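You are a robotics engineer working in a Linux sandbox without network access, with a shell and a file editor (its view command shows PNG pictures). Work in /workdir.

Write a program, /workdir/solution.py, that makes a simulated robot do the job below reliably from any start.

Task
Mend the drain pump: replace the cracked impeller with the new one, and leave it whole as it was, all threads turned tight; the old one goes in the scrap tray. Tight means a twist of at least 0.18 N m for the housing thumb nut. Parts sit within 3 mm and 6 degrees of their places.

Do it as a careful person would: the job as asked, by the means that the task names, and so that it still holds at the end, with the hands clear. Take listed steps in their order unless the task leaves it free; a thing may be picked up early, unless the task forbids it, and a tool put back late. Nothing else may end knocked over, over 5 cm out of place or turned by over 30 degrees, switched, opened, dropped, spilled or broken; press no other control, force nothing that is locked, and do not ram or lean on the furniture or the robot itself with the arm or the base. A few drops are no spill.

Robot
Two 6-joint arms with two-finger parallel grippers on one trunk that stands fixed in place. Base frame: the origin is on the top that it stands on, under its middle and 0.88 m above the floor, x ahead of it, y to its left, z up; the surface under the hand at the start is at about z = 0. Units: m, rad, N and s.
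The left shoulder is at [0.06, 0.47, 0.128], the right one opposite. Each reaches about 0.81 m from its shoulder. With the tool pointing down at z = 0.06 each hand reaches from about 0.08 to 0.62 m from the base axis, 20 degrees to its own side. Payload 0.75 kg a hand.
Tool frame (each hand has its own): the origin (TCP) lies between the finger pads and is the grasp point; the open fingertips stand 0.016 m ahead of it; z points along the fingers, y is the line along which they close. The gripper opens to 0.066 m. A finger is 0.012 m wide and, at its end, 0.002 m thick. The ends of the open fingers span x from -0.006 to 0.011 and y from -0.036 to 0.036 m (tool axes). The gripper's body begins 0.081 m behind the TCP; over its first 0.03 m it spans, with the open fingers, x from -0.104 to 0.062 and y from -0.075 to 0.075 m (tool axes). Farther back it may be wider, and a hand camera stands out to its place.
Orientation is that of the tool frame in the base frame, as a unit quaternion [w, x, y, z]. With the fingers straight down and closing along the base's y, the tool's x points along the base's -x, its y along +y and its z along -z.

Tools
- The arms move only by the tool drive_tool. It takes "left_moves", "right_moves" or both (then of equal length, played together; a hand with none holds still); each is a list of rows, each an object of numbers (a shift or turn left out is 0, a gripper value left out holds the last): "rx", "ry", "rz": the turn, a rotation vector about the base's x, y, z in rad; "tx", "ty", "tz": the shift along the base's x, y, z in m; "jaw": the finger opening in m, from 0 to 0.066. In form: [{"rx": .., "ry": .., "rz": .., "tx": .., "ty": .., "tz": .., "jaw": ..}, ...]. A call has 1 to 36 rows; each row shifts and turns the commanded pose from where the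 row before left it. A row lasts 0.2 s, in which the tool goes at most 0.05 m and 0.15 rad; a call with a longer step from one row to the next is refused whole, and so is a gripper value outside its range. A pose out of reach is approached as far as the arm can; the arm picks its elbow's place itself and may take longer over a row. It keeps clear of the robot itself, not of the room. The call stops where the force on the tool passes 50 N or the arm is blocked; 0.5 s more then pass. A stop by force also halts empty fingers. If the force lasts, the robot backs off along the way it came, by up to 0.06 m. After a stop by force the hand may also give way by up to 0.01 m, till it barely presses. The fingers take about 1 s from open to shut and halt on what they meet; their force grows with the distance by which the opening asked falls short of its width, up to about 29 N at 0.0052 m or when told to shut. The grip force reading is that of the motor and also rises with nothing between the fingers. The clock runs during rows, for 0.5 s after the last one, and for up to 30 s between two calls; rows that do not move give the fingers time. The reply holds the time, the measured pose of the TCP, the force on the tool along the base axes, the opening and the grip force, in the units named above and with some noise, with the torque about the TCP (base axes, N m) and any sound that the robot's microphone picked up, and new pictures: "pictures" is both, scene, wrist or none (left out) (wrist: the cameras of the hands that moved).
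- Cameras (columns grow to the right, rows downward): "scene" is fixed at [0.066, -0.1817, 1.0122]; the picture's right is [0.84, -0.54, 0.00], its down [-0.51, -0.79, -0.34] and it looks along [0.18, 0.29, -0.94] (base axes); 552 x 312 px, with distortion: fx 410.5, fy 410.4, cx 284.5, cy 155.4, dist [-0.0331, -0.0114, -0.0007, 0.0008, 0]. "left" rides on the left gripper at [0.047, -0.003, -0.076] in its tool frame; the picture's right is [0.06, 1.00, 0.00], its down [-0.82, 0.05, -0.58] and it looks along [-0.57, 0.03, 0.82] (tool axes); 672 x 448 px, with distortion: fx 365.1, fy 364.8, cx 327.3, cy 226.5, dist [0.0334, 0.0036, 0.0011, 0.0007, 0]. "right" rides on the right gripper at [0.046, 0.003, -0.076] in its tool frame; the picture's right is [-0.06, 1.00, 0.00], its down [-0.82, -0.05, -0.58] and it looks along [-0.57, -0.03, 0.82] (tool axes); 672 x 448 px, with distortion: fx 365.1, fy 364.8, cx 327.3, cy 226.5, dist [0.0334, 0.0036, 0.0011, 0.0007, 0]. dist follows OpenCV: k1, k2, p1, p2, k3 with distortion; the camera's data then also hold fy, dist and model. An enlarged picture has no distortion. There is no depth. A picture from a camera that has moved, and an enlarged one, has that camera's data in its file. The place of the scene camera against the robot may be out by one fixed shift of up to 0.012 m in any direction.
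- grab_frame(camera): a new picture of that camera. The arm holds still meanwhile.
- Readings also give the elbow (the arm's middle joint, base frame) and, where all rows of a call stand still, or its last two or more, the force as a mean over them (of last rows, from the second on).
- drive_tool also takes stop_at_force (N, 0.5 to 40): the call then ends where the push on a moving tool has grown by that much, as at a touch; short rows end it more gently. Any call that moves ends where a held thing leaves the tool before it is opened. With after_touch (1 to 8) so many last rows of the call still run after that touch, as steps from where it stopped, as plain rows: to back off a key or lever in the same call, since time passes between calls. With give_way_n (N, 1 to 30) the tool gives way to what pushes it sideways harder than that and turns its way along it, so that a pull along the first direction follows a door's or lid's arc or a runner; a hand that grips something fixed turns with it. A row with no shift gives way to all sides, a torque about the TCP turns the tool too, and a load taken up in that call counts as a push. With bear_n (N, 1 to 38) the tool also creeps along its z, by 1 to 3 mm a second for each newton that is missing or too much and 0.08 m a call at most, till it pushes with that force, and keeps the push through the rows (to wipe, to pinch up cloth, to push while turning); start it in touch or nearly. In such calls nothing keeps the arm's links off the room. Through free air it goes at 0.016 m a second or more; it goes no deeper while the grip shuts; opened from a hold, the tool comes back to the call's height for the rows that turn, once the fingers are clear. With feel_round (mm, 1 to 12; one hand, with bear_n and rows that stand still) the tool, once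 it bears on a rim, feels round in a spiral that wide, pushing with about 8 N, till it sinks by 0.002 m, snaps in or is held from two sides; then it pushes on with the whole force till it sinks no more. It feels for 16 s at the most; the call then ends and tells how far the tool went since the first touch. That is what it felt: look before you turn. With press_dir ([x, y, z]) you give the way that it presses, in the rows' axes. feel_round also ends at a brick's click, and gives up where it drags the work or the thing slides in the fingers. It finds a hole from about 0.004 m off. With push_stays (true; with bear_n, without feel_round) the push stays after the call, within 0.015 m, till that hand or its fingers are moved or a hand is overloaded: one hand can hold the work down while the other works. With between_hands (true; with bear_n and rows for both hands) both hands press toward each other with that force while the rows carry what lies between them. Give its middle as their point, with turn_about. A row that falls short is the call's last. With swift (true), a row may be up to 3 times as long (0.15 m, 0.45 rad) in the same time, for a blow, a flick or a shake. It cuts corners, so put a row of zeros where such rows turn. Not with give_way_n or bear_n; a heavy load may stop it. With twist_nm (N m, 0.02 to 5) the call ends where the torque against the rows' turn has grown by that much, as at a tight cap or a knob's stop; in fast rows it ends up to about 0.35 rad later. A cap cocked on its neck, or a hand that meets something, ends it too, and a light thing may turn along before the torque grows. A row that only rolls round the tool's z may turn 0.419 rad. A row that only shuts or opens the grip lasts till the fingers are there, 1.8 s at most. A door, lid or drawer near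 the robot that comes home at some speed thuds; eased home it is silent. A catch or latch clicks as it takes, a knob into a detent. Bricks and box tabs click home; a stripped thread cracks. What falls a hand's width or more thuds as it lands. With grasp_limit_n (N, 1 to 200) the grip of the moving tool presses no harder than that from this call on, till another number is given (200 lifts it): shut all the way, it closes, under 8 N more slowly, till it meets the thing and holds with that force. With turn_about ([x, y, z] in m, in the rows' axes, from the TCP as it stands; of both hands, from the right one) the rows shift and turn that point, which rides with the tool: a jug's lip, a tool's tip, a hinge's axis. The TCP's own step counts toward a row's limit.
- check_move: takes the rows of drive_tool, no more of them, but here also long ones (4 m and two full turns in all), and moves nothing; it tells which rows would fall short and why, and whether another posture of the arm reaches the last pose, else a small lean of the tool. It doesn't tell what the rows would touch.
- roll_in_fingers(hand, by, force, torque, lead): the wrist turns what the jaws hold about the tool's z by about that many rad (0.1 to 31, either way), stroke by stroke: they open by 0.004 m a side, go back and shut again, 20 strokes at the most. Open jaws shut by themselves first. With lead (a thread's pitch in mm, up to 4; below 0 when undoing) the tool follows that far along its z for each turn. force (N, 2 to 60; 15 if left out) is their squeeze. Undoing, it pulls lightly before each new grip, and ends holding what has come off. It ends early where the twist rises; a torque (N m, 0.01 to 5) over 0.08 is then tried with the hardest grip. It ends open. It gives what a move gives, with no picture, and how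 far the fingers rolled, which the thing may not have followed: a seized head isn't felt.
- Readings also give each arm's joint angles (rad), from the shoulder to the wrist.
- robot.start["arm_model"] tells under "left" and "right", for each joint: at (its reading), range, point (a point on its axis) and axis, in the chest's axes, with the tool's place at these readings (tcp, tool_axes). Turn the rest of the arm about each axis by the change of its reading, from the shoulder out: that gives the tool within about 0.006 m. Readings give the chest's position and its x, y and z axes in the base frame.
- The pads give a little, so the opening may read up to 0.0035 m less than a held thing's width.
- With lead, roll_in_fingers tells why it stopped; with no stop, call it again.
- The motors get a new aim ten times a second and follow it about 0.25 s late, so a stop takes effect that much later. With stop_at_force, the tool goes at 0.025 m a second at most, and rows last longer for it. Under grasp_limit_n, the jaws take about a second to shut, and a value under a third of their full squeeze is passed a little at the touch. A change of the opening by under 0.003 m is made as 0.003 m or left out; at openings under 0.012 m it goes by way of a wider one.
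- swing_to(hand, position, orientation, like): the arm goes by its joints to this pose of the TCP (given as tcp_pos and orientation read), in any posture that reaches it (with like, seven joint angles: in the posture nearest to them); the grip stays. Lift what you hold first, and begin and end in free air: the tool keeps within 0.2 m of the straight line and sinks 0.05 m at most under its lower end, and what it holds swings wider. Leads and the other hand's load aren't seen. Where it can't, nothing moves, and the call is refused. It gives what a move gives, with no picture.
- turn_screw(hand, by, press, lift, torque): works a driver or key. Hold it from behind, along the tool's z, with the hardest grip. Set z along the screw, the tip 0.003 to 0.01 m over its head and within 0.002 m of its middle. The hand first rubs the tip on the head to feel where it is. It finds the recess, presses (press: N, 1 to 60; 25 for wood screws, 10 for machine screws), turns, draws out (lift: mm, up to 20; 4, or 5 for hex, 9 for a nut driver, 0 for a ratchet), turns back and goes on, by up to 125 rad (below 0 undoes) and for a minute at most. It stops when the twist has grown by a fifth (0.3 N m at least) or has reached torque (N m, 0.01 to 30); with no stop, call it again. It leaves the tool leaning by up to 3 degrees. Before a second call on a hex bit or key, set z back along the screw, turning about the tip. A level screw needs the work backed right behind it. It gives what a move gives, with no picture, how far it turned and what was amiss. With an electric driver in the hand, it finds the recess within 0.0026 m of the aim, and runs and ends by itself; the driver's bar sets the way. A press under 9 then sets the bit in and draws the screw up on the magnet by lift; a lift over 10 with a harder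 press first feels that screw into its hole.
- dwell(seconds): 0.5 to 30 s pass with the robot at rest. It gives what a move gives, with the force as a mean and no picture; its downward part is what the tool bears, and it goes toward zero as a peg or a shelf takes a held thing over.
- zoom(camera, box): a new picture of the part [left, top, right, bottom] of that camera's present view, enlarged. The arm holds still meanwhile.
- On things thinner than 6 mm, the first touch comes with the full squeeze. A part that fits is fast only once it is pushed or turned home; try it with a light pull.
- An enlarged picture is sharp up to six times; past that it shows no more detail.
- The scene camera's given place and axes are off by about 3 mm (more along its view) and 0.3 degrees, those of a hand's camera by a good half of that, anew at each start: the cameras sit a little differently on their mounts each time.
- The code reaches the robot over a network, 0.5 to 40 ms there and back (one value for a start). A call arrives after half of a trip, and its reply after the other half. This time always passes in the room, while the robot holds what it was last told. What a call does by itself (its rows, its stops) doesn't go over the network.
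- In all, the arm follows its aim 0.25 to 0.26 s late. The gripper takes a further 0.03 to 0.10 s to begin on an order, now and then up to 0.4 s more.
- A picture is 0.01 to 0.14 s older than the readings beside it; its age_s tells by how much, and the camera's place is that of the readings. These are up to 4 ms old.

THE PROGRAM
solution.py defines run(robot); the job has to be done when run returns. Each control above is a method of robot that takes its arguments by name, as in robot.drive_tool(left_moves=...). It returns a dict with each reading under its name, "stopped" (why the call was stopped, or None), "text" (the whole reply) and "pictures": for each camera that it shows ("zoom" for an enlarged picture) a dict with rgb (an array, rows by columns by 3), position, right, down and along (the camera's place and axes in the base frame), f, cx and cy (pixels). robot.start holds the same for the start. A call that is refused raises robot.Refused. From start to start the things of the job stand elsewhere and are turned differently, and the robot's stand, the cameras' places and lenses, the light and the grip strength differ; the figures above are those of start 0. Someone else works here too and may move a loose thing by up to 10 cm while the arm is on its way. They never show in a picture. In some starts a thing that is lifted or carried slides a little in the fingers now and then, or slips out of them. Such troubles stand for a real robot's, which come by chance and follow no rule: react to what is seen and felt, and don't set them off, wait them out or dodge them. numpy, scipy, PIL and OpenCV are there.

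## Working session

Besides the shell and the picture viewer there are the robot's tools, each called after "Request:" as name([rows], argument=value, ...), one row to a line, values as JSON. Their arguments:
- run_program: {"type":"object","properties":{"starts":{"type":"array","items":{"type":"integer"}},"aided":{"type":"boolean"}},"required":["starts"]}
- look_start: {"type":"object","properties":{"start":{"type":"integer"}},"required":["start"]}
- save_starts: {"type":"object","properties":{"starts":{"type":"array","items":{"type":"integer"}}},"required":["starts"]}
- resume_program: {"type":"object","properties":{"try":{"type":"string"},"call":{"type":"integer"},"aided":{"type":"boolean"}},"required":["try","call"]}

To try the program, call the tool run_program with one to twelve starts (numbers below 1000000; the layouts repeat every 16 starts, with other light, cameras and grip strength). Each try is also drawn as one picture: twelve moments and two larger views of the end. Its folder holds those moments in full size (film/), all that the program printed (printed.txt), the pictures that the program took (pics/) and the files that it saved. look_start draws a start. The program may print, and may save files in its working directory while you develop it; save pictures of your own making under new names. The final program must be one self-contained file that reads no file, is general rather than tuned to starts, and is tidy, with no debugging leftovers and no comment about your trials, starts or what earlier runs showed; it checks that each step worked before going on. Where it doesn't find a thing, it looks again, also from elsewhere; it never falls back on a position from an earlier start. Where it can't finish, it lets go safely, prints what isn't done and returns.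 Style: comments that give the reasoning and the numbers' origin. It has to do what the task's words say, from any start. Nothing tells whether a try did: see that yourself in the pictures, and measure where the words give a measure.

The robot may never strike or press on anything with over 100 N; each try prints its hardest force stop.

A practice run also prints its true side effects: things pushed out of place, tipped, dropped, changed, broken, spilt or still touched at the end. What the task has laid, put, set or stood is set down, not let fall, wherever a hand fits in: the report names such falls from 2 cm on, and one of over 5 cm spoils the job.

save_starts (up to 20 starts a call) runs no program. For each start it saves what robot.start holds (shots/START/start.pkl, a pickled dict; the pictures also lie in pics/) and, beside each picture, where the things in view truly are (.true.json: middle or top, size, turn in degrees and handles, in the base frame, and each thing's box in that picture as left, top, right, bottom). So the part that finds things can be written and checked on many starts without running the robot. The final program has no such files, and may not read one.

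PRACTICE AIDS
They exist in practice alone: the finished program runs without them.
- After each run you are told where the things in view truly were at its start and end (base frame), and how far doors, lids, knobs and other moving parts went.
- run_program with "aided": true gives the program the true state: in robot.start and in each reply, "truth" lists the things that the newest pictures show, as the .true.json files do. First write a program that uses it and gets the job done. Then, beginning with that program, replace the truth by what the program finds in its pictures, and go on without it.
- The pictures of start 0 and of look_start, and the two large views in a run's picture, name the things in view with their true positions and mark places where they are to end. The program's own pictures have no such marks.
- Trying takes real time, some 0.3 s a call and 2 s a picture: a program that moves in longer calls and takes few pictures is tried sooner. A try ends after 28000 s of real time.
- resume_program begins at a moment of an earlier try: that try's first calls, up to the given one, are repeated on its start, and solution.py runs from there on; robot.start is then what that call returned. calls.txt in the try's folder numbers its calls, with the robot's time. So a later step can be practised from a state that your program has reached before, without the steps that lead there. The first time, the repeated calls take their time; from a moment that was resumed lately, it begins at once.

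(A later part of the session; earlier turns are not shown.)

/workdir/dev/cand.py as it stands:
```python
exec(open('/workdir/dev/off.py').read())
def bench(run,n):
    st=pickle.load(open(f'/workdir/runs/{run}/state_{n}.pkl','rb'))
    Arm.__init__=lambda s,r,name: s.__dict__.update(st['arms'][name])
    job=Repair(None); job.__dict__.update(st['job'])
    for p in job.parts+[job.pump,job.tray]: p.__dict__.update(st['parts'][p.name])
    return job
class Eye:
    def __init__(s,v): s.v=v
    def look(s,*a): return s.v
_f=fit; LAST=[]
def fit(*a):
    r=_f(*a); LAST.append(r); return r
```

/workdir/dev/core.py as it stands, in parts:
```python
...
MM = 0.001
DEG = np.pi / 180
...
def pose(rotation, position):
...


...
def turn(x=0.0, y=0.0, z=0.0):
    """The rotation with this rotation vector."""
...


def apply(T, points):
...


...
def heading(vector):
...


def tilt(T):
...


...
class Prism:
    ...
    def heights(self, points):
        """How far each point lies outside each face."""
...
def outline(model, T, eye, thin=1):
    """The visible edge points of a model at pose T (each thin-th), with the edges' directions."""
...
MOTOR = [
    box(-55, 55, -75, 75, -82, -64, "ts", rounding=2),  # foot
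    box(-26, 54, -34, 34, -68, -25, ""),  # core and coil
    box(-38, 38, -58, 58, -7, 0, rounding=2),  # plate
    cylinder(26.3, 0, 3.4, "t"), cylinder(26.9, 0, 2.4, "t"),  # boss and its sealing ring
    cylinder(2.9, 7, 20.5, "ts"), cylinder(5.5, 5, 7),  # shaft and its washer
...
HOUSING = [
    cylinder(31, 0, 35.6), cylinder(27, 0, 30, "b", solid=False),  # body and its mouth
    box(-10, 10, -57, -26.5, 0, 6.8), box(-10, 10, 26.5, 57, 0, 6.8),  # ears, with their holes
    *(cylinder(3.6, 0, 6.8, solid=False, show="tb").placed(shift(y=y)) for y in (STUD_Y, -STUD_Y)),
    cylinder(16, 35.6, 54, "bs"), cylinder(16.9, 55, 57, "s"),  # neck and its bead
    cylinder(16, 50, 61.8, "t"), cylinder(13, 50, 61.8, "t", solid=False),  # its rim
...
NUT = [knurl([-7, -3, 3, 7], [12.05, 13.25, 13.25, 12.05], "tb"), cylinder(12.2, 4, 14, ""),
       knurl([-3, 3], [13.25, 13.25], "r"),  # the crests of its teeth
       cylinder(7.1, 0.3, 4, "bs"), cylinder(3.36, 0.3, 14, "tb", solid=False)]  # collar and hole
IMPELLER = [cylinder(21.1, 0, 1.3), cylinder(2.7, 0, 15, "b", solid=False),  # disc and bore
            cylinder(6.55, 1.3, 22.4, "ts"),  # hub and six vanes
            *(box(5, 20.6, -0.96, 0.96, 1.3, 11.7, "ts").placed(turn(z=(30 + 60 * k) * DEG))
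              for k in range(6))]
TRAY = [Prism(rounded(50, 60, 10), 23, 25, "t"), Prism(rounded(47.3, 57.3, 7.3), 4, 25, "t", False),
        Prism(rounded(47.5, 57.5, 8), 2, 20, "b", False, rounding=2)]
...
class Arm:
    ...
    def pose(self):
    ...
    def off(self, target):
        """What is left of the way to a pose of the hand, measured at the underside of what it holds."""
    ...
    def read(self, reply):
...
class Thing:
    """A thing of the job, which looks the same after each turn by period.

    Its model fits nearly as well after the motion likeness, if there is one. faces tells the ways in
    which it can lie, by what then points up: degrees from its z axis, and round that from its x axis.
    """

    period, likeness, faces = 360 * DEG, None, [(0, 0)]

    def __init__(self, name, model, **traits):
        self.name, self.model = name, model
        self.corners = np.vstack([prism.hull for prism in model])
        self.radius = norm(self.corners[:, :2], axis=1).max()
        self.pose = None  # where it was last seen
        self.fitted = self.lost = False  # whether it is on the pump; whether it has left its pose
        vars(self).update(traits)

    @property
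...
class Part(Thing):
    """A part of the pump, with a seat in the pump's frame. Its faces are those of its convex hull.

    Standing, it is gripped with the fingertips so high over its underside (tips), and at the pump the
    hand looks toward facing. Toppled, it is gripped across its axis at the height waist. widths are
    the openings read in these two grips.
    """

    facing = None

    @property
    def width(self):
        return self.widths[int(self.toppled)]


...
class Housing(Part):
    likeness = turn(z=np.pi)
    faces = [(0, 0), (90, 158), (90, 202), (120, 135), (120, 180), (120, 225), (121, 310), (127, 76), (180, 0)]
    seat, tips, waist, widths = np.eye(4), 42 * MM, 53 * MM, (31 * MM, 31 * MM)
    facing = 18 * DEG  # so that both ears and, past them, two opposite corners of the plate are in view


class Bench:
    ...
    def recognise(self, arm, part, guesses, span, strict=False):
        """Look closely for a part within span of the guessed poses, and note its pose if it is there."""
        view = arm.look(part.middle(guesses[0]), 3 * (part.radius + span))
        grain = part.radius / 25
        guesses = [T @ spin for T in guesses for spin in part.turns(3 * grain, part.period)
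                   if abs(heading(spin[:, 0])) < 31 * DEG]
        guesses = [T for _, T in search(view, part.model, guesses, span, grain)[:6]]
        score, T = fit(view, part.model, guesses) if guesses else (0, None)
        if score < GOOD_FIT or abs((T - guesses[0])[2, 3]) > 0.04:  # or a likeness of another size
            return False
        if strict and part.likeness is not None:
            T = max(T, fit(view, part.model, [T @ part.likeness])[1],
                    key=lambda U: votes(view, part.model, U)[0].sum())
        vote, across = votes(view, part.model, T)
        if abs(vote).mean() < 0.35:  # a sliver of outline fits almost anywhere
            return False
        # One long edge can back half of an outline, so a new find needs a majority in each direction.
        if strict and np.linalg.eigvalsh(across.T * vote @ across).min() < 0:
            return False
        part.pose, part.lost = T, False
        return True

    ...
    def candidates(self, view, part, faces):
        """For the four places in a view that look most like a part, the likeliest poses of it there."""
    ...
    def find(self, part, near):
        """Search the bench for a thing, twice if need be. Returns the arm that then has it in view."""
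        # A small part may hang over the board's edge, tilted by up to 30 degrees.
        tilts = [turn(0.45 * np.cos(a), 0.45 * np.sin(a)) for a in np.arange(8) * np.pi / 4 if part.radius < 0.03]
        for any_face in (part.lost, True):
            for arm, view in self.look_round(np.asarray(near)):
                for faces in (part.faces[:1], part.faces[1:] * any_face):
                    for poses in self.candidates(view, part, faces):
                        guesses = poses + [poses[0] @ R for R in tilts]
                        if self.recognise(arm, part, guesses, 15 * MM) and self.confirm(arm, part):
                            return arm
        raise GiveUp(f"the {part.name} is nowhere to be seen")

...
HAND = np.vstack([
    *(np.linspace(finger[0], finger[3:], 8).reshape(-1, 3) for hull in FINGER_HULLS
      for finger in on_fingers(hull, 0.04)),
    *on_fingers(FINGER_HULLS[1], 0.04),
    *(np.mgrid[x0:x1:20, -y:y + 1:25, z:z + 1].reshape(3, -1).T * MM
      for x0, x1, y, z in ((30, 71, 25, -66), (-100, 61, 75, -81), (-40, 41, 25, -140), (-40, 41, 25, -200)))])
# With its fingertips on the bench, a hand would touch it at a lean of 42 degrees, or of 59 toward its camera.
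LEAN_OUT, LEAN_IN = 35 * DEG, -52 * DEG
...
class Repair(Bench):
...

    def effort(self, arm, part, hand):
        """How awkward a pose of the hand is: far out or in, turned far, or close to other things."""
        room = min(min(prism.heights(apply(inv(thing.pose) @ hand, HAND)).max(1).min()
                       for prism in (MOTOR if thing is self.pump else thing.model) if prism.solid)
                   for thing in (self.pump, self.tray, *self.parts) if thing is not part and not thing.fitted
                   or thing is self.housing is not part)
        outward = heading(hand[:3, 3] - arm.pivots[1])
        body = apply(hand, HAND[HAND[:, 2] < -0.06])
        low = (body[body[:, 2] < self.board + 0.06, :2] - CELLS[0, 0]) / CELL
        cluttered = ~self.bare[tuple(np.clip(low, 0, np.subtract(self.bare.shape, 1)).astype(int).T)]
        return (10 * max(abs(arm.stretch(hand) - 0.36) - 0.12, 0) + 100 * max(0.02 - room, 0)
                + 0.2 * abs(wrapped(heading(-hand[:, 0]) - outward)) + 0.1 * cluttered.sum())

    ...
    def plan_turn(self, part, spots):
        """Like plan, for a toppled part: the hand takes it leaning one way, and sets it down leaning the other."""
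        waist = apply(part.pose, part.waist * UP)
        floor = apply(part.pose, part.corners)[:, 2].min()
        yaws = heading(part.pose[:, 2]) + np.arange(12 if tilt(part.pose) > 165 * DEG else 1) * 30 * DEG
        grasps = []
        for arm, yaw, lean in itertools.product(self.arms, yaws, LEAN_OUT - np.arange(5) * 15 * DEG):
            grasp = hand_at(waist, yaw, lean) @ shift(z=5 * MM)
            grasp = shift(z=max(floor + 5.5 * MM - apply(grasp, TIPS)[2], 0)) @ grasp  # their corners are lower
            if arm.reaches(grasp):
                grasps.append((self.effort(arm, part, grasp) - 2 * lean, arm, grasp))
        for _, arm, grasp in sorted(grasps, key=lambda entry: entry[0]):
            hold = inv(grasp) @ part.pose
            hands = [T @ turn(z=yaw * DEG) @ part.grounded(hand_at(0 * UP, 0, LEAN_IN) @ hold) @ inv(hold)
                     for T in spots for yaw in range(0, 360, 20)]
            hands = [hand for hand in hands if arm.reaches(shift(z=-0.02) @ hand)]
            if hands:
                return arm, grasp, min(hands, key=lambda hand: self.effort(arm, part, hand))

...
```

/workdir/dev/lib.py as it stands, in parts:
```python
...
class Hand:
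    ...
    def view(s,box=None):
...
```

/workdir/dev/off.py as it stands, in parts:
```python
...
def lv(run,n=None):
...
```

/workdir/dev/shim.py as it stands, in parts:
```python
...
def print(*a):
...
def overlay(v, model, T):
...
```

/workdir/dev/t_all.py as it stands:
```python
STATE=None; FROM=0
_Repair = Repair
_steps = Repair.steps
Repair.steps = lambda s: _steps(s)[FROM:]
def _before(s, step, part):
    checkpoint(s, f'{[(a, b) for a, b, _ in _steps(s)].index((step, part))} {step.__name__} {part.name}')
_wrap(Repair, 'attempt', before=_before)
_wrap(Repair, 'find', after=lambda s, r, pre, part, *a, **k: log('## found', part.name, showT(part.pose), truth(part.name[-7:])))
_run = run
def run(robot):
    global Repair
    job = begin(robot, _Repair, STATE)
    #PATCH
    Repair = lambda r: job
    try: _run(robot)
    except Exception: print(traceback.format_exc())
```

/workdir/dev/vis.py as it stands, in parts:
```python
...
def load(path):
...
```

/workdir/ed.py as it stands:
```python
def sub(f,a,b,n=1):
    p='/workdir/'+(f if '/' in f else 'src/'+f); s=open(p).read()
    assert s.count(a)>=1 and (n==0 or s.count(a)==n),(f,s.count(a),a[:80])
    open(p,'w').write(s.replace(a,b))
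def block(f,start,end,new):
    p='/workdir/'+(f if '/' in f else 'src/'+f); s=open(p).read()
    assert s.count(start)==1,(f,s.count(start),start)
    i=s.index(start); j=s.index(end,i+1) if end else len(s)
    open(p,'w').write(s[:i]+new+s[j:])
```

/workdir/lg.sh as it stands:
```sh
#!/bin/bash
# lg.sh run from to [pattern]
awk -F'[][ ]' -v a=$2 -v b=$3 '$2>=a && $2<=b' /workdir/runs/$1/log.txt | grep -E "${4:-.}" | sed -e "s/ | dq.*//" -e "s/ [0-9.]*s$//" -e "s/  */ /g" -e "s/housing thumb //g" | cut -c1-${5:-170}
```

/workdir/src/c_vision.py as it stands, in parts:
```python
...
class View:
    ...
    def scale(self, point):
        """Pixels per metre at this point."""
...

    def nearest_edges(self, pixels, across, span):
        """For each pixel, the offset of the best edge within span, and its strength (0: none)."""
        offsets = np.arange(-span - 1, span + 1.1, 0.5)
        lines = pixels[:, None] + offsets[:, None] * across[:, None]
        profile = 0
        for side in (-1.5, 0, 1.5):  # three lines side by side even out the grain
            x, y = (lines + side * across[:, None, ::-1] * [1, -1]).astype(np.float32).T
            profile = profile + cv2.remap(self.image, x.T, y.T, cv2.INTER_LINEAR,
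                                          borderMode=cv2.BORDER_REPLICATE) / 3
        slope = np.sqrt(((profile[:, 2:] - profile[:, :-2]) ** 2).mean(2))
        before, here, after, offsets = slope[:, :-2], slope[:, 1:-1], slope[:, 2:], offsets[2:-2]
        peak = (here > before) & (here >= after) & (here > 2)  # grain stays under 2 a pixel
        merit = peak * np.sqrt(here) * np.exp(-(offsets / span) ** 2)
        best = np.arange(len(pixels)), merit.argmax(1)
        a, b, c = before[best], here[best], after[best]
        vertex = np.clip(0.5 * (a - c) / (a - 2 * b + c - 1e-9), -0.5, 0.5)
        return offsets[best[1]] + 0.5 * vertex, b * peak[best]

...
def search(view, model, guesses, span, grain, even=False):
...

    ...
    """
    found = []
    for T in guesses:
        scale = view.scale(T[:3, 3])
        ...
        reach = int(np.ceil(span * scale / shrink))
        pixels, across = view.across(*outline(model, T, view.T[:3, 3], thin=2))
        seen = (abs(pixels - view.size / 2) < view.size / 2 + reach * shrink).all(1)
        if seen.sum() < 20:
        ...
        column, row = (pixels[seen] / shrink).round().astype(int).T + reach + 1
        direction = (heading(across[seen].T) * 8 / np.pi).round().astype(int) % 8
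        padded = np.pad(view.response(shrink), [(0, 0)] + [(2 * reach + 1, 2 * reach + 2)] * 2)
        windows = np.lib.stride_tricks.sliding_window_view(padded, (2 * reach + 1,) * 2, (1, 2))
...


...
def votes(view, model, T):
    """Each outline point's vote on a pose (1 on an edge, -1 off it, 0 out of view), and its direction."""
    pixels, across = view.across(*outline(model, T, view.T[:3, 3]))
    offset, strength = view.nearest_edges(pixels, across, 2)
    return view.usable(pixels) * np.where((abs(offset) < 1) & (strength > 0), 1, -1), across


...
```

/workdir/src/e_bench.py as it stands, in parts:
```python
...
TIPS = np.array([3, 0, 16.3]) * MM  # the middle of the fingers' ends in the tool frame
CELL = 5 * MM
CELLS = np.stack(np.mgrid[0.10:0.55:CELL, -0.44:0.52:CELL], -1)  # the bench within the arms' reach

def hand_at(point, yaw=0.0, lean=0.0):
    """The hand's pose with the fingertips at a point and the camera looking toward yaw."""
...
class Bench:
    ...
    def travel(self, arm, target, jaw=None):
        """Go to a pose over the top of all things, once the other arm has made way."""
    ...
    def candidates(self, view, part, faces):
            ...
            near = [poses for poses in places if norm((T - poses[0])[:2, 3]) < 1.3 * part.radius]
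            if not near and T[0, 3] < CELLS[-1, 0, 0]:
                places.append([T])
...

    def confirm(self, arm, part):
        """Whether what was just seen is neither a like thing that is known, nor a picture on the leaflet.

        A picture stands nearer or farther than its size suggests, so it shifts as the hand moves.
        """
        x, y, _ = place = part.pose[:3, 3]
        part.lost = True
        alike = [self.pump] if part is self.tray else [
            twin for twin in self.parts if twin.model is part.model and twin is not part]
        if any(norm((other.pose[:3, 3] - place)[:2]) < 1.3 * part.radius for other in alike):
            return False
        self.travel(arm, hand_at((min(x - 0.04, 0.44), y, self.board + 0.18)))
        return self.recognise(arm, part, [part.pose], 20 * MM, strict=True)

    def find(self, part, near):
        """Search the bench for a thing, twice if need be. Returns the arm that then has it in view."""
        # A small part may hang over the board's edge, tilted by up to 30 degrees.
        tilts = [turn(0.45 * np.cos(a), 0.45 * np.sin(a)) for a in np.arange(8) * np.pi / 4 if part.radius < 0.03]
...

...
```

```bash
cd /workdir; python3 - <<'EOF'
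from ed import *
sub('e_bench.py','''        if abs(vote).mean() < 0.35:  # a sliver of outline fits almost anywhere
            return False
''','''        # A sliver of outline fits almost anywhere; but the hand that takes a toppled part may see no more.
        if abs(vote).mean() < 0.35 and (part.lost or not part.toppled):
            return False
''')
sub('e_bench.py','''        # A small part may hang over the board's edge, tilted by up to 30 degrees.
        tilts = [turn(0.45 * np.cos(a), 0.45 * np.sin(a)) for a in np.arange(8) * np.pi / 4 if part.radius < 0.03]
''','')
sub('e_bench.py','guesses = poses + [poses[0] @ R for R in tilts]','guesses = poses + [poses[0] @ R for R in part.doubts]')
sub('e_bench.py','''    Its model fits nearly as well after the motion likeness, if there is one. faces tells the ways in
    which it can lie, by what then points up: degrees from its z axis, and round that from its x axis.
    """

    period, likeness, faces = 360 * DEG, None, [(0, 0)]
''','''    Its model fits nearly as well after the motion likeness, if there is one. faces tells the ways in
    which it can lie, by what then points up: degrees from its z axis, and round that from its x axis.
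    doubts are the turns by which a pose that is seen from afar may be out.
    """

    period, likeness, faces, doubts = 360 * DEG, None, [(0, 0)], []
''')
sub('e_bench.py','''    facing = None

''','''    facing = None
    # A small part may hang over the board's edge, tilted by up to 30 degrees.
    doubts = [turn(0.45 * np.cos(angle), 0.45 * np.sin(angle)) for angle in np.arange(8) * 45 * DEG]

''')
sub('e_bench.py','''    likeness = turn(z=np.pi)
    faces''','''    likeness, doubts = turn(z=np.pi), [turn(z=angle * DEG) for angle in range(60, 360, 60)]
    faces''')
block('f_job.py','    def effort(','        outward =','''    def crowding(self, thing, points):
        """How far these points come within 20 mm of a thing."""
        model, points = MOTOR if thing is self.pump else thing.model, apply(inv(thing.pose), points)
        return max(0.02 - min(prism.heights(points).max(1).min() for prism in model if prism.solid), 0)

    def effort(self, arm, part, hand):
        """How awkward a pose of the hand is: far out or in, turned far, or close to other things."""
        crowding = max(self.crowding(thing, apply(hand, HAND)) for thing in (self.pump, self.tray, *self.parts)
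                       if thing is not part and (thing is self.housing or not thing.fitted))
''')
sub('f_job.py','100 * max(0.02 - room, 0)','100 * crowding')
sub('f_job.py','body = apply(hand, HAND[HAND[:, 2] < -0.06])','body = apply(hand, BODY)')
sub('f_job.py','''# With its fingertips on the bench,''','''BODY = HAND[HAND[:, 2] < -0.045]
# With its fingertips on the bench,''')
sub('f_job.py','''                grasps.append((self.effort(arm, part, grasp) - 2 * lean, arm, grasp))
''','''                cost = self.effort(arm, part, grasp) + 100 * self.crowding(part, apply(grasp, BODY))
                grasps.append((cost - 2 * lean, arm, grasp))
''')
EOF
python3 - <<'EOF'
import os; os.system('cd /workdir; python3 build.py')
exec(open('/workdir/dev/core.py').read())
print(len(HAND),len(BODY),(HAND[:,2]<-.06).sum(), np.unique(BODY[:,2].round(3)))
EOF
```

```text
1451 lines
158 134 120 [-0.2   -0.14  -0.081 -0.075 -0.071 -0.068 -0.066 -0.064 -0.062 -0.061
 -0.06  -0.057 -0.054 -0.05  -0.049]
```

```bash
cd /workdir; sed -i 's/^BODY = HAND\[HAND\[:, 2\] < -0.045\]/BODY = HAND[HAND[:, 2] < -0.06]/' src/f_job.py; python3 go.py 034_start60 6
```

```text
1565 lines
call 793
```

Request:
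resume_program(try="034_start60", call=793, aided=true)

```text
start 60: the program ran to its end; ended at 1885 s after 270 calls; force stops 0; side effects: none; picture: runs/035_start60/film.png
truly, at the start (base frame, m): pump housing middle [0.248, 0.046, 0.118], turned -94.0 degrees; new impeller middle [0.444, 0.207, 0.004], turned 71.0 degrees; housing thumb nut middle [0.272, 0.091, 0.101], turned -94.0 degrees; housing thumb nut middle [0.265, -0.002, 0.101], turned -94.0 degrees; cracked impeller middle [0.268, 0.044, 0.106], turned -94.0 degrees; drainer scrap top [0.271, -0.116, 0.009], turned -94.0 degrees; drain pump motor middle [0.268, 0.044, 0.057], turned -94.0 degrees; scrap tray middle [0.271, -0.116, 0.017], turned -94.0 degrees; drain pump work board middle [0.35, -0.002, -0.001], turned -94.0 degrees; order card middle [0.476, 0.009, 0.534], turned 176.0 degrees; sponge middle [0.48, -0.1, 0.549]; bag of socks middle [0.594, 0.174, 0.542]; clothes peg middle [0.567, 0.027, 0.541], turned -92.0 degrees; counter zero key middle [0.506, -0.222, 0.026], slid to -0.0 (shut 0.0, open 0.003); drain pump leaflet middle [0.634, 0.139, 0.126], turned -93.0 degrees; clothes peg jaw middle [0.584, 0.031, 0.541], turned to -0.0 degrees (shut 0.0, open 16.0)
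truly, at the end (base frame, m): pump housing middle [0.253, 0.38, 0.02], turned -2.0 degrees; new impeller middle [0.268, 0.045, 0.106], turned -34.0 degrees; housing thumb nut middle [0.387, 0.26, 0.006], turned 92.0 degrees; housing thumb nut middle [0.37, -0.24, 0.0], turned 127.0 degrees; cracked impeller middle [0.416, -0.068, 0.016], turned -6.0 degrees; drainer scrap top [0.271, -0.116, 0.009], turned -94.0 degrees; print key middle [0.496, -0.504, 0.091], slid to -0.0 (shut 0.0, open 0.003); wash card middle [0.22, -0.544, -0.006], turned -179.0 degrees; wash card middle [0.35, -0.543, -0.006], turned -102.0 degrees; token counter switch middle [0.496, -0.256, 0.022], turned to -0.0 degrees (shut 0.0, open 40.0); ticket printer lid middle [0.571, -0.509, 0.094], turned to -0.0 degrees (shut 0.0, open 100.0); counter zero key middle [0.506, -0.222, 0.026], slid to -0.0 (shut 0.0, open 0.003); scrap tray middle [0.271, -0.116, 0.017], turned -94.0 degrees; ticket roll middle [0.571, -0.509, 0.056], turned 86.0 degrees; token counter weighing pan middle [0.585, -0.21, 0.078], slid to 0.0 (shut -0.002, open 0.024); drain pump motor middle [0.268, 0.045, 0.057], turned -94.0 degrees
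truly, parts that move: counter zero key slides from 0 (shut) to 3 (open) mm: -0 at the start, -0 to -0 on the way, -0 at the end; clothes peg jaw turns from 0 (shut) to 16 (open) degrees: -0 at the start, -0 to -0 on the way, -0 at the end; print key slides from 0 (shut) to 3 (open) mm: -0 at the start, -0 to -0 on the way, -0 at the end; token counter switch turns from 0 (shut) to 40 (open) degrees: -0 at the start, -0 to -0 on the way, -0 at the end; ticket printer lid turns from 0 (shut) to 100 (open) degrees: -0 at the start, -0 to -0 on the way, -0 at the end; token counter weighing pan slides from -2 (shut) to 24 (open) mm: 0 at the start, 0 to 0 on the way, 0 at the end; sealer time dial turns from 0 (shut) to 180 (open) degrees: 60 at the start, 60 to 60 on the way, 60 at the end
Setback: the housing is not where it was.
Given up: no hand can carry the housing from where it is. Not done: put on the housing; fasten the left thumb nut; fasten the right thumb nut; check the tray for the cracked impeller
```

```bash
cd /workdir; ./lg.sh 035_start60 793 830 "" 190 | head -40;  ./lg.sh 035_start60 830 1100 "found|PRINT|plan|\[ ?2[5-9][0-9]\.[0-9]* 3[4-9]" 150 | head -40
```

```text
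[793 1227] ## CHECKPOINT 6 put_on housing
[795 1229] go l [ 0. 0. 37.3] [0. 0. 0.] -> [-0.1 -0.4 4.1] [-0.4 -0.1 0.2] F -3.3 w 0.0235
[797 1235] go l [-79.7 291.4 86.8] [ -0.4 0.4 123.2] -> [ 0.9 0.6 -2.6] [-0.1 -0.5 0.2] F 2.2 w 0.066
[799 1235] fit v181 housing 0.17 [224.8 118.1 13. ] yaw -167.4 tilt 3.1 
[800 1235] fit v182 housing 0.20 [255.3 356.7 -4.1] yaw -110.6 tilt 3.0 
[801 1235] fit v183 housing 0.29 [228. 215.7 54.4] yaw 25.7 tilt 115.6 
[802 1235] fit v184 housing 0.40 [277. 371.3 47.1] yaw 126.2 tilt 122.3 
[803 1235] fit v185 housing 0.39 [244.2 551.1 40.7] yaw -177.4 tilt 129.7 
[804 1235] fit v186 housing 0.35 [382.5 206. 54.4] yaw 118.7 tilt 115.5 
[806 1264] go l [120.9 0.6 -2.6] [-0.1 -0.5 0.2] -> [ 0.4 -0.3 -0.6] [-0. -0.4 0.1] F -4.3 w 0.066
[808 1264] fit v188 housing 0.22 [319.2 70.6 -44.8] yaw 39.2 tilt 9.2 
[809 1264] fit v189 housing 0.14 [384.4 248.4 -88.1] yaw -117.7 tilt 16.2 
[810 1264] fit v190 housing 0.20 [302.7 415.5 -77.9] yaw -166.1 tilt 19.5 
[811 1264] fit v191 housing 0.39 [311.1 567.1 15. ] yaw -38.0 tilt 126.5 
[812 1264] fit v192 housing 0.35 [323.1 227.8 96.6] yaw 23.9 tilt 116.0 
[813 1264] fit v193 housing 0.56 [298. 79.8 15.1] yaw 3.6 tilt 121.5 
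[815 1285] go l [ -41.6 -250.5 -77. ] [-0. -0.4 0.1] -> [-0.8 0. -1.1] [-0. -0.1 -0.1] F -2.7 w 0.066
[816 1285] fit v194 housing 0.21 [280.2 69.9 6.5] yaw -1.3 tilt 125.1 
[817 1285] fit v195 housing 0.65 [689.1 370.9 -10.9] yaw -153.5 tilt 131.5 
[819 1290] go l [ 31.2 120.2 75.3] [-0. -0.1 -0.1] -> [-1.6 1.4 -4.4] [0.7 0.5 0.2] F 1.7 w 0.066
[821 1290] fit v197 housing 0.30 [278.6 108.4 94.3] yaw 24.3 tilt 1.7 
[822 1290] fit v198 housing 0.34 [583.9 138.6 2.4] yaw 67.6 tilt 2.7 
[823 1290] fit v199 housing 0.33 [314.9 56.8 73.4] yaw 105.6 tilt 116.6 
[824 1290] fit v200 housing 0.64 [505.7 172.8 -77.7] yaw -2.9 tilt 91.3 
[825 1290] fit v201 housing 0.49 [535.4 141.6 79.3] yaw -116.8 tilt 131.5 
[826 1290] fit v202 housing 0.58 [287. 373.6 33.4] yaw 147.1 tilt 112.8 
[828 1315] go l [-44.7 175. -80.8] [0.7 0.5 0.2] -> [-0.8 -0.3 -1.5] [-0.1 -0.1 0.2] F 2.0 w 0.066
[829 1315] fit v203 housing 0.36 [287.2 394.4 21.8] yaw 131.7 tilt 108.5 
[930 1572] fit v272 housing 0.20 [258.8 356.8 -7.8] yaw -109.7 tilt 5.8 
[935 1597] fit v275 housing 0.97 [277.1 362.1 45.5] yaw -125.1 tilt 127.6 
[943 1603] fit v281 housing 0.53 [251.3 352.6 70.4] yaw -15.9 tilt 10.2 
[952 1624] fit v288 housing 0.37 [258.2 349.2 -6.6] yaw -73.3 tilt 2.2 
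[1019 1808] ## found housing [547.5 60.4 60.5] yaw 178.0 tilt 81.1 [('pump housing', [0.253, 0.38, 0.02], -2.0, 127), ('nut', [0.387, 0.26, 0.006], 92
[1028 1820] ## plan housing left [531. 120. 76.] yaw 105 lean 35 | [449. 373. 69.] yaw -5 lean 52 |
[1035 1830] PRINT Setback: the housing is not where it was.
[1052 1871] ## found housing [585.3 69.4 57. ] yaw 176.9 tilt 89.5 [('pump housing', [0.253, 0.38, 0.02], -2.0, 127), ('nut', [0.387, 0.26, 0.006], 92
[1059 1880] PRINT Given up: no hand can carry the housing from where it is. Not done: put on the housing; fasten the left thumb nut; fasten the right 
```

```bash
cd /workdir; ./lg.sh 035_start60 926 945 "" 150 ; ./lg.sh 035_start60 1012 1060 "" 150; R=runs/035_start60; python3 - <<'EOF'
exec(open('/workdir/dev/off.py').read())
for n in (180,187,196): v=lv('035_start60',n); cv2.imwrite(f'/tmp/w{n}.png',overlay(v,NUT,None))
EOF
python3 mont.py /tmp/m.png 3 0.8 /tmp/w180.png /tmp/w187.png /tmp/w196.png $R/v184.jpg $R/v202.jpg $R/v275.jpg
```

```text
[926 1572] go l [-89.4 -50.6 39.4] [-0.3 -0.6 0.1] -> [-1. -0. -1.6] [-0.2 -0.1 0.1] F -2.9 w 0.066
[928 1572] fit v270 housing 0.18 [224.4 104.9 -3.8] yaw -168.6 tilt 3.3 
[929 1572] fit v271 housing 0.13 [367.3 251.9 -42.6] yaw 68.8 tilt 10.8 
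[930 1572] fit v272 housing 0.20 [258.8 356.8 -7.8] yaw -109.7 tilt 5.8 
[931 1572] fit v273 housing 0.70 [241.5 149. 56.6] yaw 14.0 tilt 120.6 
[933 1597] go l [ 20.5 -181. -78. ] [-0.2 -0.1 0.1] -> [0.2 0.9 1.6] [-0.5 -0.3 -0. ] F -2.0 w 0.066
[934 1597] fit v274 housing 0.36 [233.5 126.8 106.7] yaw 10.8 tilt 99.6 
[935 1597] fit v275 housing 0.97 [277.1 362.1 45.5] yaw -125.1 tilt 127.6 
[936 1597] fit v276 housing 0.25 [397. 104. 34.] yaw -88.3 tilt 126.5 
[937 1597] fit v277 housing 0.20 [462.3 362.7 81. ] yaw 170.4 tilt 119.5 
[939 1603] go l [ 98.7 181.9 78. ] [-0.5 -0.3 -0. ] -> [-1.6 0.9 3.3] [-0.5 -0.4 -0.1] F -4.4 w 0.066
[941 1603] fit v279 housing 0.22 [339.8 55.3 -93.8] yaw 18.8 tilt 22.6 
[942 1603] fit v280 housing 0.23 [370. 236. -75.3] yaw 86.3 tilt 31.1 
[943 1603] fit v281 housing 0.53 [251.3 352.6 70.4] yaw -15.9 tilt 10.2 
[944 1603] fit v282 housing 0.36 [341. 208.3 48.6] yaw 24.1 tilt 117.0 
[945 1603] fit v283 housing 0.42 [318.5 175.4 57.9] yaw 21.9 tilt 110.9 
[1012 1778] fit v325 housing 0.24 [ 279.1 -149.9 5.6] yaw -148.3 tilt 3.0 
[1013 1778] fit v326 housing 0.22 [283. -96.8 5.6] yaw 116.2 tilt 3.5 
[1014 1778] fit v327 housing 0.36 [ 259.9 -155.5 113.1] yaw 21.7 tilt 116.0 
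[1015 1778] fit v328 housing 0.47 [267.8 60.7 30.7] yaw 4.6 tilt 161.7 
[1016 1778] fit v329 housing 0.75 [566.4 66.3 49.4] yaw -177.5 tilt 82.4 
[1018 1808] go r [161.6 146.3 -76.5] [-0.4 0.2 0. ] -> [ 76.9 106. 0. ] [ 0. -0.1 0.1] F -4.4 w 0.066
[1019 1808] fit v330 housing 0.70 [547.5 60.4 60.5] yaw 178.0 tilt 81.1 
[1019 1808] fit v330 housing 0.75 [574.1 71.4 38.1] yaw -6.5 tilt 81.1 
[1019 1808] ## found housing [547.5 60.4 60.5] yaw 178.0 tilt 81.1 [('pump housing', [0.253, 0.38, 0.02], -2.0, 127), ('nut', [0.387, 0.26, 0.006], 92
[1022 1814] go r [ -93.1 -340.3 36.4] [ 0. -0.1 0.1] -> [-0.6 0.7 -0.2] [ 0.3 -0.5 0.1] F 2.7 w 0.066
[1024 1817] go l [ 29.7 -50.4 38.7] [-0.4 -0.1 0.3] -> [-1.6 -0.4 -0.1] [-0.1 -0.3 -0.1] F -3.9 w 0.066
[1027 1820] go l [ -11.6 -130.4 -0.1] [-0.1 -0.3 -0.1] -> [-0.1 0.3 -0.9] [0. 0. 0.3] F -3.2 w 0.066
[1028 1820] ## plan housing left [531. 120. 76.] yaw 105 lean 35 | [449. 373. 69.] yaw -5 lean 52 |
[1030 1826] go l [232. -58.1 -83.6] [-32.1 24.6 102. ] -> [-0.7 -1.3 -1.9] [-0.1 0.6 0.2] F -2.1 w 0.049
[1033 1830] go l [ -0.7 -1.3 -86.5] [-0.1 0.6 0.2] -> [ 0.7 -1.2 1.2] [ 0.2 -0.1 0.1] F 2.2 w 0.049
[1034 1830] fit v333 housing 0.24 [551.6 69.1 99.4] yaw -166.2 tilt 75.2 
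[1035 1830] fit v334 housing 0.35 [567.5 76.5 54.3] yaw 178.9 tilt 76.0 
[1035 1830] PRINT Setback: the housing is not where it was.
[1039 1835] go l [ 0. 0. 50.] [0. 0. 0.] -> [ 0. 0.6 -6.7] [ 0.4 0.6 -0.1] F -3.7 w 0.061
[1041 1838] go l [ 0. 0. 29.4] [0. 0. 0.] -> [-0.3 -0.5 -4.1] [0. 0.4 0. ] F -3.6 w 0.061
[1044 1844] go l [-231.4 -63.3 78.6] [ 33.1 -24. -101.1] -> [-0.1 1. 1.6] [-0.1 -0.2 -0.1] F -5.6 w 0.066
[1046 1844] fit v336 housing 0.37 [269. 49.8 88.2] yaw 30.8 tilt 4.6 
[1047 1844] fit v337 housing 0.29 [286.8 -74.9 14.6] yaw 26.7 tilt 4.8 
[1048 1844] fit v338 housing 0.39 [309.8 -86.7 72.5] yaw 33.6 tilt 117.5 
[1049 1844] fit v339 housing 0.64 [576.8 71.4 44.8] yaw -0.1 tilt 91.0 
[1051 1871] go l [149.9 -7.6 -74.8] [-0.1 -0.2 -0.1] -> [ 13.6 -12.7 0.5] [-0.1 -0. -0. ] F -5.7 w 0.066
[1052 1871] fit v340 housing 0.68 [584.9 69.4 57.4] yaw -3.0 tilt 89.5 
[1052 1871] fit v340 housing 0.76 [585.3 69.4 57. ] yaw 176.9 tilt 89.5 
[1052 1871] ## found housing [585.3 69.4 57. ] yaw 176.9 tilt 89.5 [('pump housing', [0.253, 0.38, 0.02], -2.0, 127), ('nut', [0.387, 0.26, 0.006], 92
[1054 1876] go l [-126.4 245.9 76.9] [-0.1 -0. -0. ] -> [-1.7 0.1 0.9] [-0.3 -0.2 -0.1] F 2.5 w 0.066
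[1058 1880] go l [ -11.7 -129.9 0.9] [-0.3 -0.2 -0.1] -> [-0.4 0.4 0.6] [-0.2 -0.1 -0.4] F -4.0 w 0.066
[1059 1880] PRINT Given up: no hand can carry the housing from where it is. Not done: put on the housing; fasten the left thumb nut; fasten the right 
```

View /tmp/m.png

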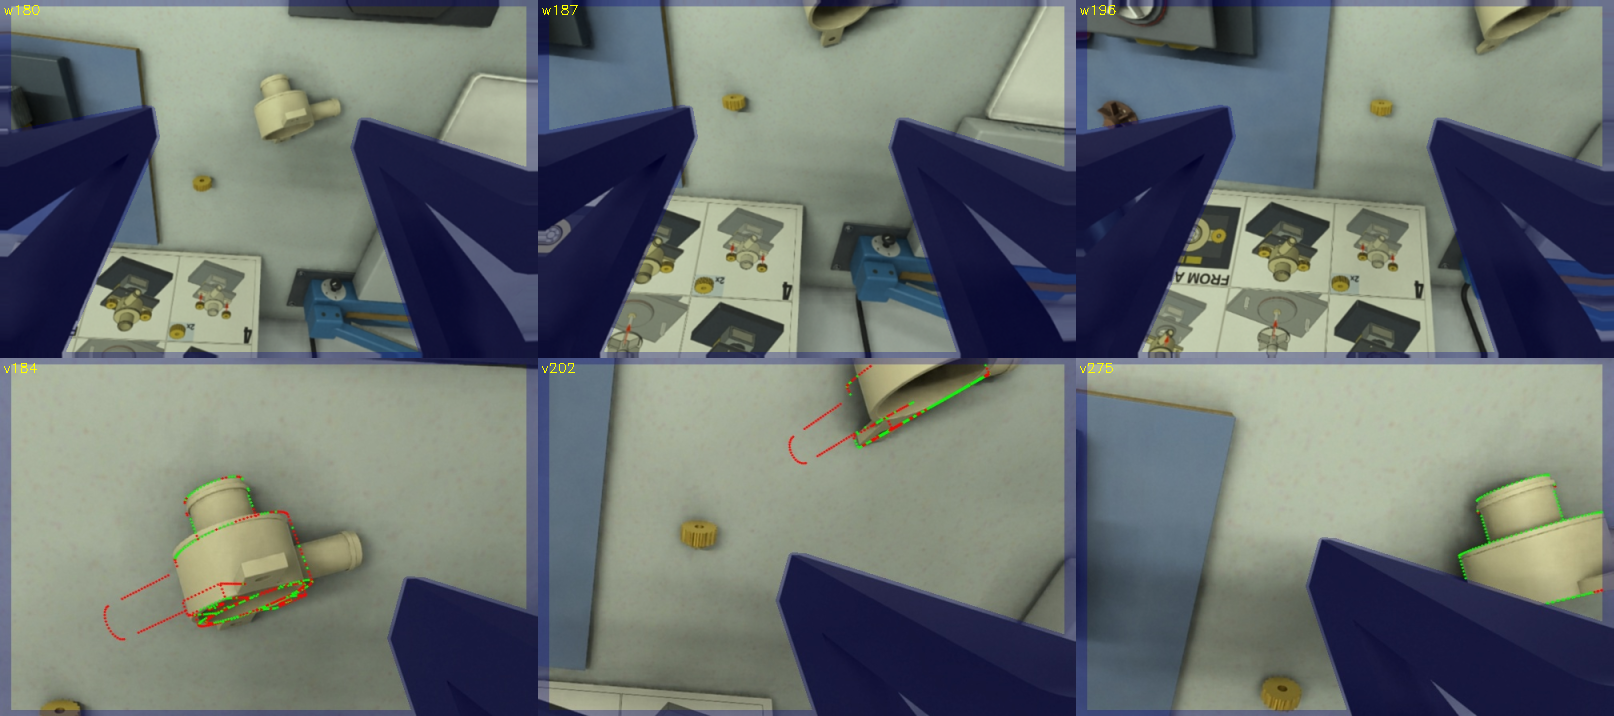

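```bash
cd /workdir; cp -r src src_035; python3 - <<'EOF'
from ed import *
sub('c_vision.py','''    def nearest_edges(self''','''    def trace(self, model, T, thin=1):
        """Like across, for a model's outline; also gives each direction as one of 8.

        Points that fall together count once, or a ring that is seen edge-on would outweigh all else.
        """
        pixels, across = self.across(*outline(model, T, self.T[:3, 3], thin))
        direction = (heading(across.T) * 8 / np.pi).round().astype(int) % 8
        cells = pixels // (2 * MM * thin * self.scale(T[:3, 3]))
        _, kept = np.unique(cells @ [8, 1e6] + direction, return_index=True)
        return pixels[kept], across[kept], direction[kept]

    def nearest_edges(self''')
sub('c_vision.py','''        pixels, across = view.across(*outline(model, T, view.T[:3, 3], thin=2))
''','''        pixels, _, direction = view.trace(model, T, thin=2)
''')
sub('c_vision.py','''        direction = (heading(across[seen].T) * 8 / np.pi).round().astype(int) % 8
''','''        direction = direction[seen]
''')
sub('c_vision.py','''    pixels, across = view.across(*outline(model, T, view.T[:3, 3]))
    offset, strength = view.nearest_edges(pixels, across, 2)''','''    pixels, across, _ = view.trace(model, T)
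    offset, strength = view.nearest_edges(pixels, across, 2)''')
EOF
python3 build.py; cat > /tmp/sc3.py <<'EOF'
exec(open('/workdir/dev/cand.py').read())
from multiprocessing import Pool
M=dict(nut=NUT,housing=HOUSING,imp=IMPELLER,tray=TRAY); K=dict(nut='nut',housing='p housing',imp='impeller',tray='scrap tray')
def one(f):
    d=pickle.load(open(f,'rb'))
    if d.get('name') not in M or d['score']<.5: return
    v=lv(f); m=M[d['name']]; T=d['fitT']
    vote,ac=votes(v,m,T); ok=vote!=0
    if ok.sum()<10: return
    a=np.arange(8)*np.pi/8; w=(ac[ok]@[np.cos(a),np.sin(a)])**2; hit=vote[ok]>0
    return (f,d['name'],d['score'],hit.mean(),(hit@w/w.sum(0)).min(),ok.mean(),tilt(T)/DEG,*T[:3,3])
fs=sorted(glob.glob('/workdir/runs/027_*/v*.pkl')+glob.glob('/workdir/runs/03*/v*.pkl')+glob.glob('/workdir/runs/02[59]_*/v*.pkl'))
with Pool() as p: R=[r for r in p.map(one,fs,20) if r]
b=np.arange(.0,1.01,.05); print(' '*24,*[f'{x*100:4.0f}' for x in b[:-1]])
for n in M:
  for top in (0,1):
    A=np.array([r[2:5] for r in R if r[1]==n and (r[6]>33)==top]).reshape(-1,3)
    for t,k in (('mean',1),('worst',2)): print(f'{n:8s}{t:8s}{top:8d}',*[f'{x:4d}' for x in np.histogram(A[:,k],b)[0]])
for r in sorted(R,key=lambda r:(r[1],r[4])):
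    if r[6]>33 and .4<r[4]<.7: print(r[1],r[0][14:],np.array(r[2:]))
EOF
python3 /tmp/sc3.py
cat > /tmp/hs.py <<'EOF'
exec(open('/workdir/dev/cand.py').read())
from multiprocessing import Pool
cv2.setNumThreads(1)
job=bench('034_start60',793); h=job.housing
def pairs(run):
    out=[]; w=None
    for f in sorted(glob.glob(f'/workdir/runs/{run}/v*.pkl')):
        d=pickle.load(open(f,'rb'))
        if 'name' not in d: w=f if norm(d['T'][:2,3]-(0.135,0.33))<.03 else None
        elif w and d['name']=='housing' and norm(d['fitT'][:2,3]-(.28,.37))<.015 and tilt(d['fitT'])>1: out.append((w,f)); w=None
    return out
def one(a):
    h.lost=True; v=lv(a[0]); t=time.time(); C=job.candidates(v,h,h.faces[1:]); t=time.time()-t
    r=[i for i,p in enumerate(C) if norm(p[0][:2,3]-(0.28,.37))<.05]; out=f'{a[1][14:]} rank {r} {t:.0f}s'
    if r:
        P=C[r[0]]; out+=' '+' '.join(f'{tilt(T)/DEG:.0f}/{heading(T[:,0])/DEG:.0f}' for T in P[:6])
        ok=job.recognise(Eye(lv(a[1])),h,P+[P[0]@R for R in h.doubts],15*MM); sc,T=LAST[-1]
        out+=f' -> {ok} {sc:.2f} {tilt(T)/DEG:.0f}/{heading(T[:,0])/DEG:.0f}'
    return out
with Pool() as p: print(*p.map(one,pairs('035_start60')+pairs('034_start60')[:4]),sep='\n')
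EOF
python3 /tmp/hs.py
```

```text
1462 lines
                            0    5   10   15   20   25   30   35   40   45   50   55   60   65   70   75   80   85   90   95
nut     mean           0    0    0    0    0    0    0    0    0    0    0    0    0    1    0    1    6   46  254  998  208
nut     worst          0    0    0    0    0    0    0    0    0    0    0    0    0    1    1    5   36  142  544  709   76
nut     mean           1    0    0    0    2    4   12   13    4    2    0    0    0    0    0    0    0    1    4    7    7
nut     worst          1    9    4    4   10    7    2    1    0    0    0    0    0    0    0    1    0    2    3   10    3
housing mean           0    0    0    0    0    0    0    0    0    0    0    1    1    2    3    5   25   39  108  126    4
housing worst          0    0    0    0    0    0    0    0    1    0    0    1    0    4   13   16   28   73  112   65    1
housing mean           1    0    0    0    0    3   10    5    9    4    7    2    4    1    8    4   18    1   10    6    1
housing worst          1    6    0    7    6    9    7    3    3    1    3    0    9    5    8    9    0    0   14    3    0
imp     mean           0    0    0    0    0    0    0    0    0    0    4    5    8   14   37   37   51   63   73   96   22
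imp     worst          0    0    0    0    0    0    0    0    1    2   12   19   14   25   39   38   49   64   72   68    7
imp     mean           1    0    0    0    0    0    0    0    0    0    0    0    0    0    1    1    2    4    4    0    0
imp     worst          1    0    0    0    0    0    0    0    0    0    0    0    0    2    0    1    5    1    3    0    0
tray    mean           0    0    0    0    0    0    0    0    0    1    0    2    5    4    4   13   20   38   52   34    0
tray    worst          0    0    0    0    0    0    1    0    1    1    3    4    7   10   12   20   38   25   38   13    0
tray    mean           1    0    0    0    0    0    0    0    1    1    0    0    4    0    0    0    0    0    0    0    0
tray    worst          1    0    1    0    1    2    2    0    0    0    0    0    0    0    0    0    0    0    0    0    0
housing 034_start60/v297.pkl [  0.661   0.653   0.428   0.284 129.525   0.284   0.361   0.05 ]
housing 034_start60/v190.pkl [  0.675   0.677   0.452   0.274 129.451   0.284   0.361   0.05 ]
housing 035_start60/v329.pkl [ 0.751  0.57   0.47   0.791 82.442  0.566  0.066  0.049]
housing 034_start60/v285.pkl [  0.621   0.564   0.481   0.233 128.733   0.284   0.361   0.051]
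housing 034_start60/v339.pkl [  0.737   0.74    0.562   0.29  128.926   0.284   0.361   0.049]
housing 035_start60/v321.pkl [ 0.598  0.662  0.565  0.167 96.919  0.488 -0.126  0.062]
housing 035_start60/v340.pkl [ 0.758  0.595  0.574  1.    89.476  0.585  0.069  0.057]
housing 035_start60/v195.pkl [  0.649   0.614   0.577   0.36  131.503   0.689   0.371  -0.011]
housing 034_start60/v340.pkl [  0.746   0.75    0.581   0.292 128.923   0.284   0.361   0.049]
housing 034_start60/v363.pkl [  0.735   0.742   0.582   0.274 128.905   0.284   0.361   0.049]
housing 032_start49/v224.pkl [  0.665   0.657   0.589   1.    121.501   0.469   0.142   0.053]
housing 034_start60/v317.pkl [  0.691   0.653   0.591   0.297 126.106   0.282   0.36    0.046]
housing 034_start60/v362.pkl [  0.726   0.756   0.595   0.267 128.917   0.284   0.361   0.049]
housing 034_start60/v373.pkl [  0.742   0.771   0.602   0.278 129.069   0.284   0.362   0.05 ]
housing 034_start60/v189.pkl [  0.698   0.756   0.603   0.27  129.033   0.284   0.362   0.05 ]
housing 034_start60/v316.pkl [  0.68    0.653   0.605   0.288 126.045   0.282   0.36    0.046]
housing 034_start60/v327.pkl [  0.761   0.758   0.61    0.263 128.967   0.284   0.361   0.049]
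housing 034_start60/v296.pkl [  0.763   0.753   0.614   0.284 128.886   0.283   0.361   0.049]
housing 034_start60/v328.pkl [  0.752   0.796   0.65    0.269 128.962   0.284   0.361   0.049]
housing 034_start60/v351.pkl [  0.73    0.688   0.666   0.278 126.446   0.282   0.36    0.046]
housing 034_start60/v372.pkl [  0.767   0.804   0.672   0.279 129.053   0.284   0.362   0.05 ]
housing 034_start60/v286.pkl [  0.765   0.783   0.673   0.273 128.909   0.283   0.361   0.049]
housing 034_start60/v307.pkl [  0.761   0.766   0.681   0.273 129.003   0.283   0.361   0.049]
housing 034_start60/v350.pkl [  0.734   0.69    0.682   0.263 126.279   0.282   0.36    0.046]
housing 034_start60/v359.pkl [  0.789   0.734   0.699   1.    126.677   0.28    0.37    0.044]
housing 034_start60/v306.pkl [  0.761   0.755   0.7     0.275 129.009   0.283   0.361   0.049]
imp 032_start49/v185.pkl [  0.729   0.7     0.617   1.    139.894   0.299   0.309   0.016]
imp 032_start49/v166.pkl [  0.778   0.734   0.63    1.    179.418   0.374   0.261   0.016]
035_start60/v184.pkl rank [0] 20s 127/-76 180/5 180/-171 180/-60 180/175 180/55 -> True 0.90 127/-77
035_start60/v275.pkl rank [0] 19s 127/-76 180/5 180/-175 180/166 180/-161 180/-23 -> True 0.97 128/-125
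034_start60/v185.pkl rank [1] 19s 127/-76 180/5 180/-171 120/-47 180/171 127/-90 -> True 0.89 127/-77
034_start60/v197.pkl rank [0] 19s 127/-76 180/-166 180/0 180/-78 180/157 127/54 -> True 0.85 127/-77
034_start60/v281.pkl rank [0] 21s 127/-76 180/-166 120/-47 180/-5 180/166 127/54 -> True 0.87 127/-77
034_start60/v292.pkl rank [0] 20s 127/-76 180/-171 180/0 180/171 127/72 180/-69 -> True 0.89 127/-77
```

```bash
cd /workdir; python3 - <<'EOF'
from ed import *
block('e_bench.py','    def confirm(','    def find(','''    def confirm(self, arm, part):
        """Whether what was just seen is neither a like thing that is known, nor a picture on the leaflet.

        A picture stands nearer or farther than its size suggests, so it shifts as the hand moves.
        """
        x, y, _ = place = part.pose[:3, 3]
        lookout, part.lost = arm.pose, True
        alike = [self.pump] if part is self.tray else [
            twin for twin in self.parts if twin.model is part.model and twin is not part]
        if x > FAR or any(norm((other.pose[:3, 3] - place)[:2]) < 1.3 * part.radius for other in alike):
            return False
        self.travel(arm, hand_at((min(x - 0.04, 0.44), y, self.board + 0.18)))
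        if not self.recognise(arm, part, [part.pose], 20 * MM, strict=True):
            self.travel(arm, lookout)
        return not part.lost

''')
sub('e_bench.py','T[0, 3] < CELLS[-1, 0, 0]','T[0, 3] < FAR')
sub('e_bench.py','''CELL = 5 * MM
CELLS = np.stack(np.mgrid[0.10:0.55:CELL, -0.44:0.52:CELL], -1)  # the bench within the arms' reach''','''CELL, FAR = 5 * MM, 0.55
CELLS = np.stack(np.mgrid[0.10:FAR:CELL, -0.44:0.52:CELL], -1)  # the bench within the arms' reach''')
EOF
python3 build.py; (python3 dev/rank2.py all > /tmp/r2.txt &) ; cat > /tmp/teeth2.py <<'EOF'
exec(open('/workdir/dev/cand.py').read())
job=bench('032_start49',1403); nut=job.nuts[1]; nut.lost=True
def one(w,z):
    v=lv('032_start49',w); t=time.time()
    C=job.candidates(v,nut,nut.faces[1:]); t=time.time()-t
    r=[i for i,p in enumerate(C) if norm(p[0][:2,3]-(0.29,-0.292))<.025]
    out=f'v{w} rank {r} {t:.1f}s'
    if r and z:
        out+=' '+' '.join(f'{tilt(T)/DEG:.0f}/{heading(T[:,2])/DEG:.0f}' for T in C[r[0]])
        zv=lv('032_start49',z); ok=job.recognise(Eye(zv),nut,C[r[0]],15*MM); sc,T=LAST[-1]; nut.lost=True
        out+=f' -> {ok} {sc:.2f} tilt {tilt(T)/DEG:.0f}/{heading(T[:,2])/DEG:.0f} {T[:3,3]}'
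    return out
for w,z in ((305,0),(315,317),(339,341),(348,351),(389,391),(404,405)): print(one(w,z))
job=bench('034_start60',793); nut=job.nuts[0]; nut.lost=True
for w in (180,187,196):
    C=job.candidates(lv('035_start60',w),nut,nut.faces[1:]); r=[i for i,p in enumerate(C) if norm(p[0][:2,3]-(0.39,0.26))<.025]
    print(w,r,r and ' '.join(f'{tilt(T)/DEG:.0f}/{heading(T[:,2])/DEG:.0f}' for T in C[r[0]]))
EOF
python3 /tmp/teeth2.py; sleep 45; cat /tmp/r2.txt; cat dev/resight.py
```

```text
1464 lines
v305 rank [0, 1] 5.3s
v315 rank [] 6.0s
v339 rank [] 6.3s
v348 rank [3] 4.9s 90/-145 90/-67 90/103 90/-130 90/39 90/-95 90/-81 90/24 -> True 0.91 tilt 91/102 [ 0.289 -0.301  0.007]
v389 rank [3] 4.4s 90/103 90/-67 90/116 90/88 90/39 90/-81 90/24 -> True 0.91 tilt 91/103 [ 0.29  -0.302  0.007]
v404 rank [] 5.8s
180 [0, 2] 90/74 90/180 90/-3 90/166 180/180 90/130 90/-32 90/151 90/-18 90/11
187 [2] 90/180 90/151 90/166 90/-3 90/-166 180/173 90/18 90/138 90/-145 180/-173
196 [0] 90/180 90/-166 90/-151 90/-3 180/-173 90/166 90/145 180/173 90/-18 90/130
# replay all pump sightings of a batch; compare scores
exec(open('/workdir/dev/cand.py').read())
cv2.setNumThreads(1); EVEN=float(sys.argv[1]); R=[]
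for run in sorted(glob.glob('runs/027_*')):
    run=run[5:]; job=bench(run,0); L=open(f'runs/{run}/log.txt').read()
    for v in views(run,'pump',.5):
        g=v.d['guesses']
        if len(g)!=3 or norm((g[0]-v.d['fitT'])[:3,3])<2*MM: continue
        for p,f in zip(job.parts,v.d['fitted']): p.fitted=f
        flat='flat' in re.search(f'fit v{v.file[-7:-4]}.*',L)[0]; m=job.pump_model()
        G=[T for _,T in search(v,m,[g[0]@turn(z=y*DEG) for y in range(-6,7,2)],(10 if flat else 25)*MM,MM)[:2]]
        sc,T=fit(v,m,[g[0]]+G,SAME_PLANE if flat else ANY_POSE); R.append((sc-v.d['score'],norm((T-v.d['fitT'])[:3,3])*1e3,flat))
R=np.array(R); print(EVEN,len(R),R[:,2].sum(),'dscore',R[:,0].mean().round(3),np.sort(R[:,0])[:6],'dpos',np.sort(R[:,1])[-6:])
```

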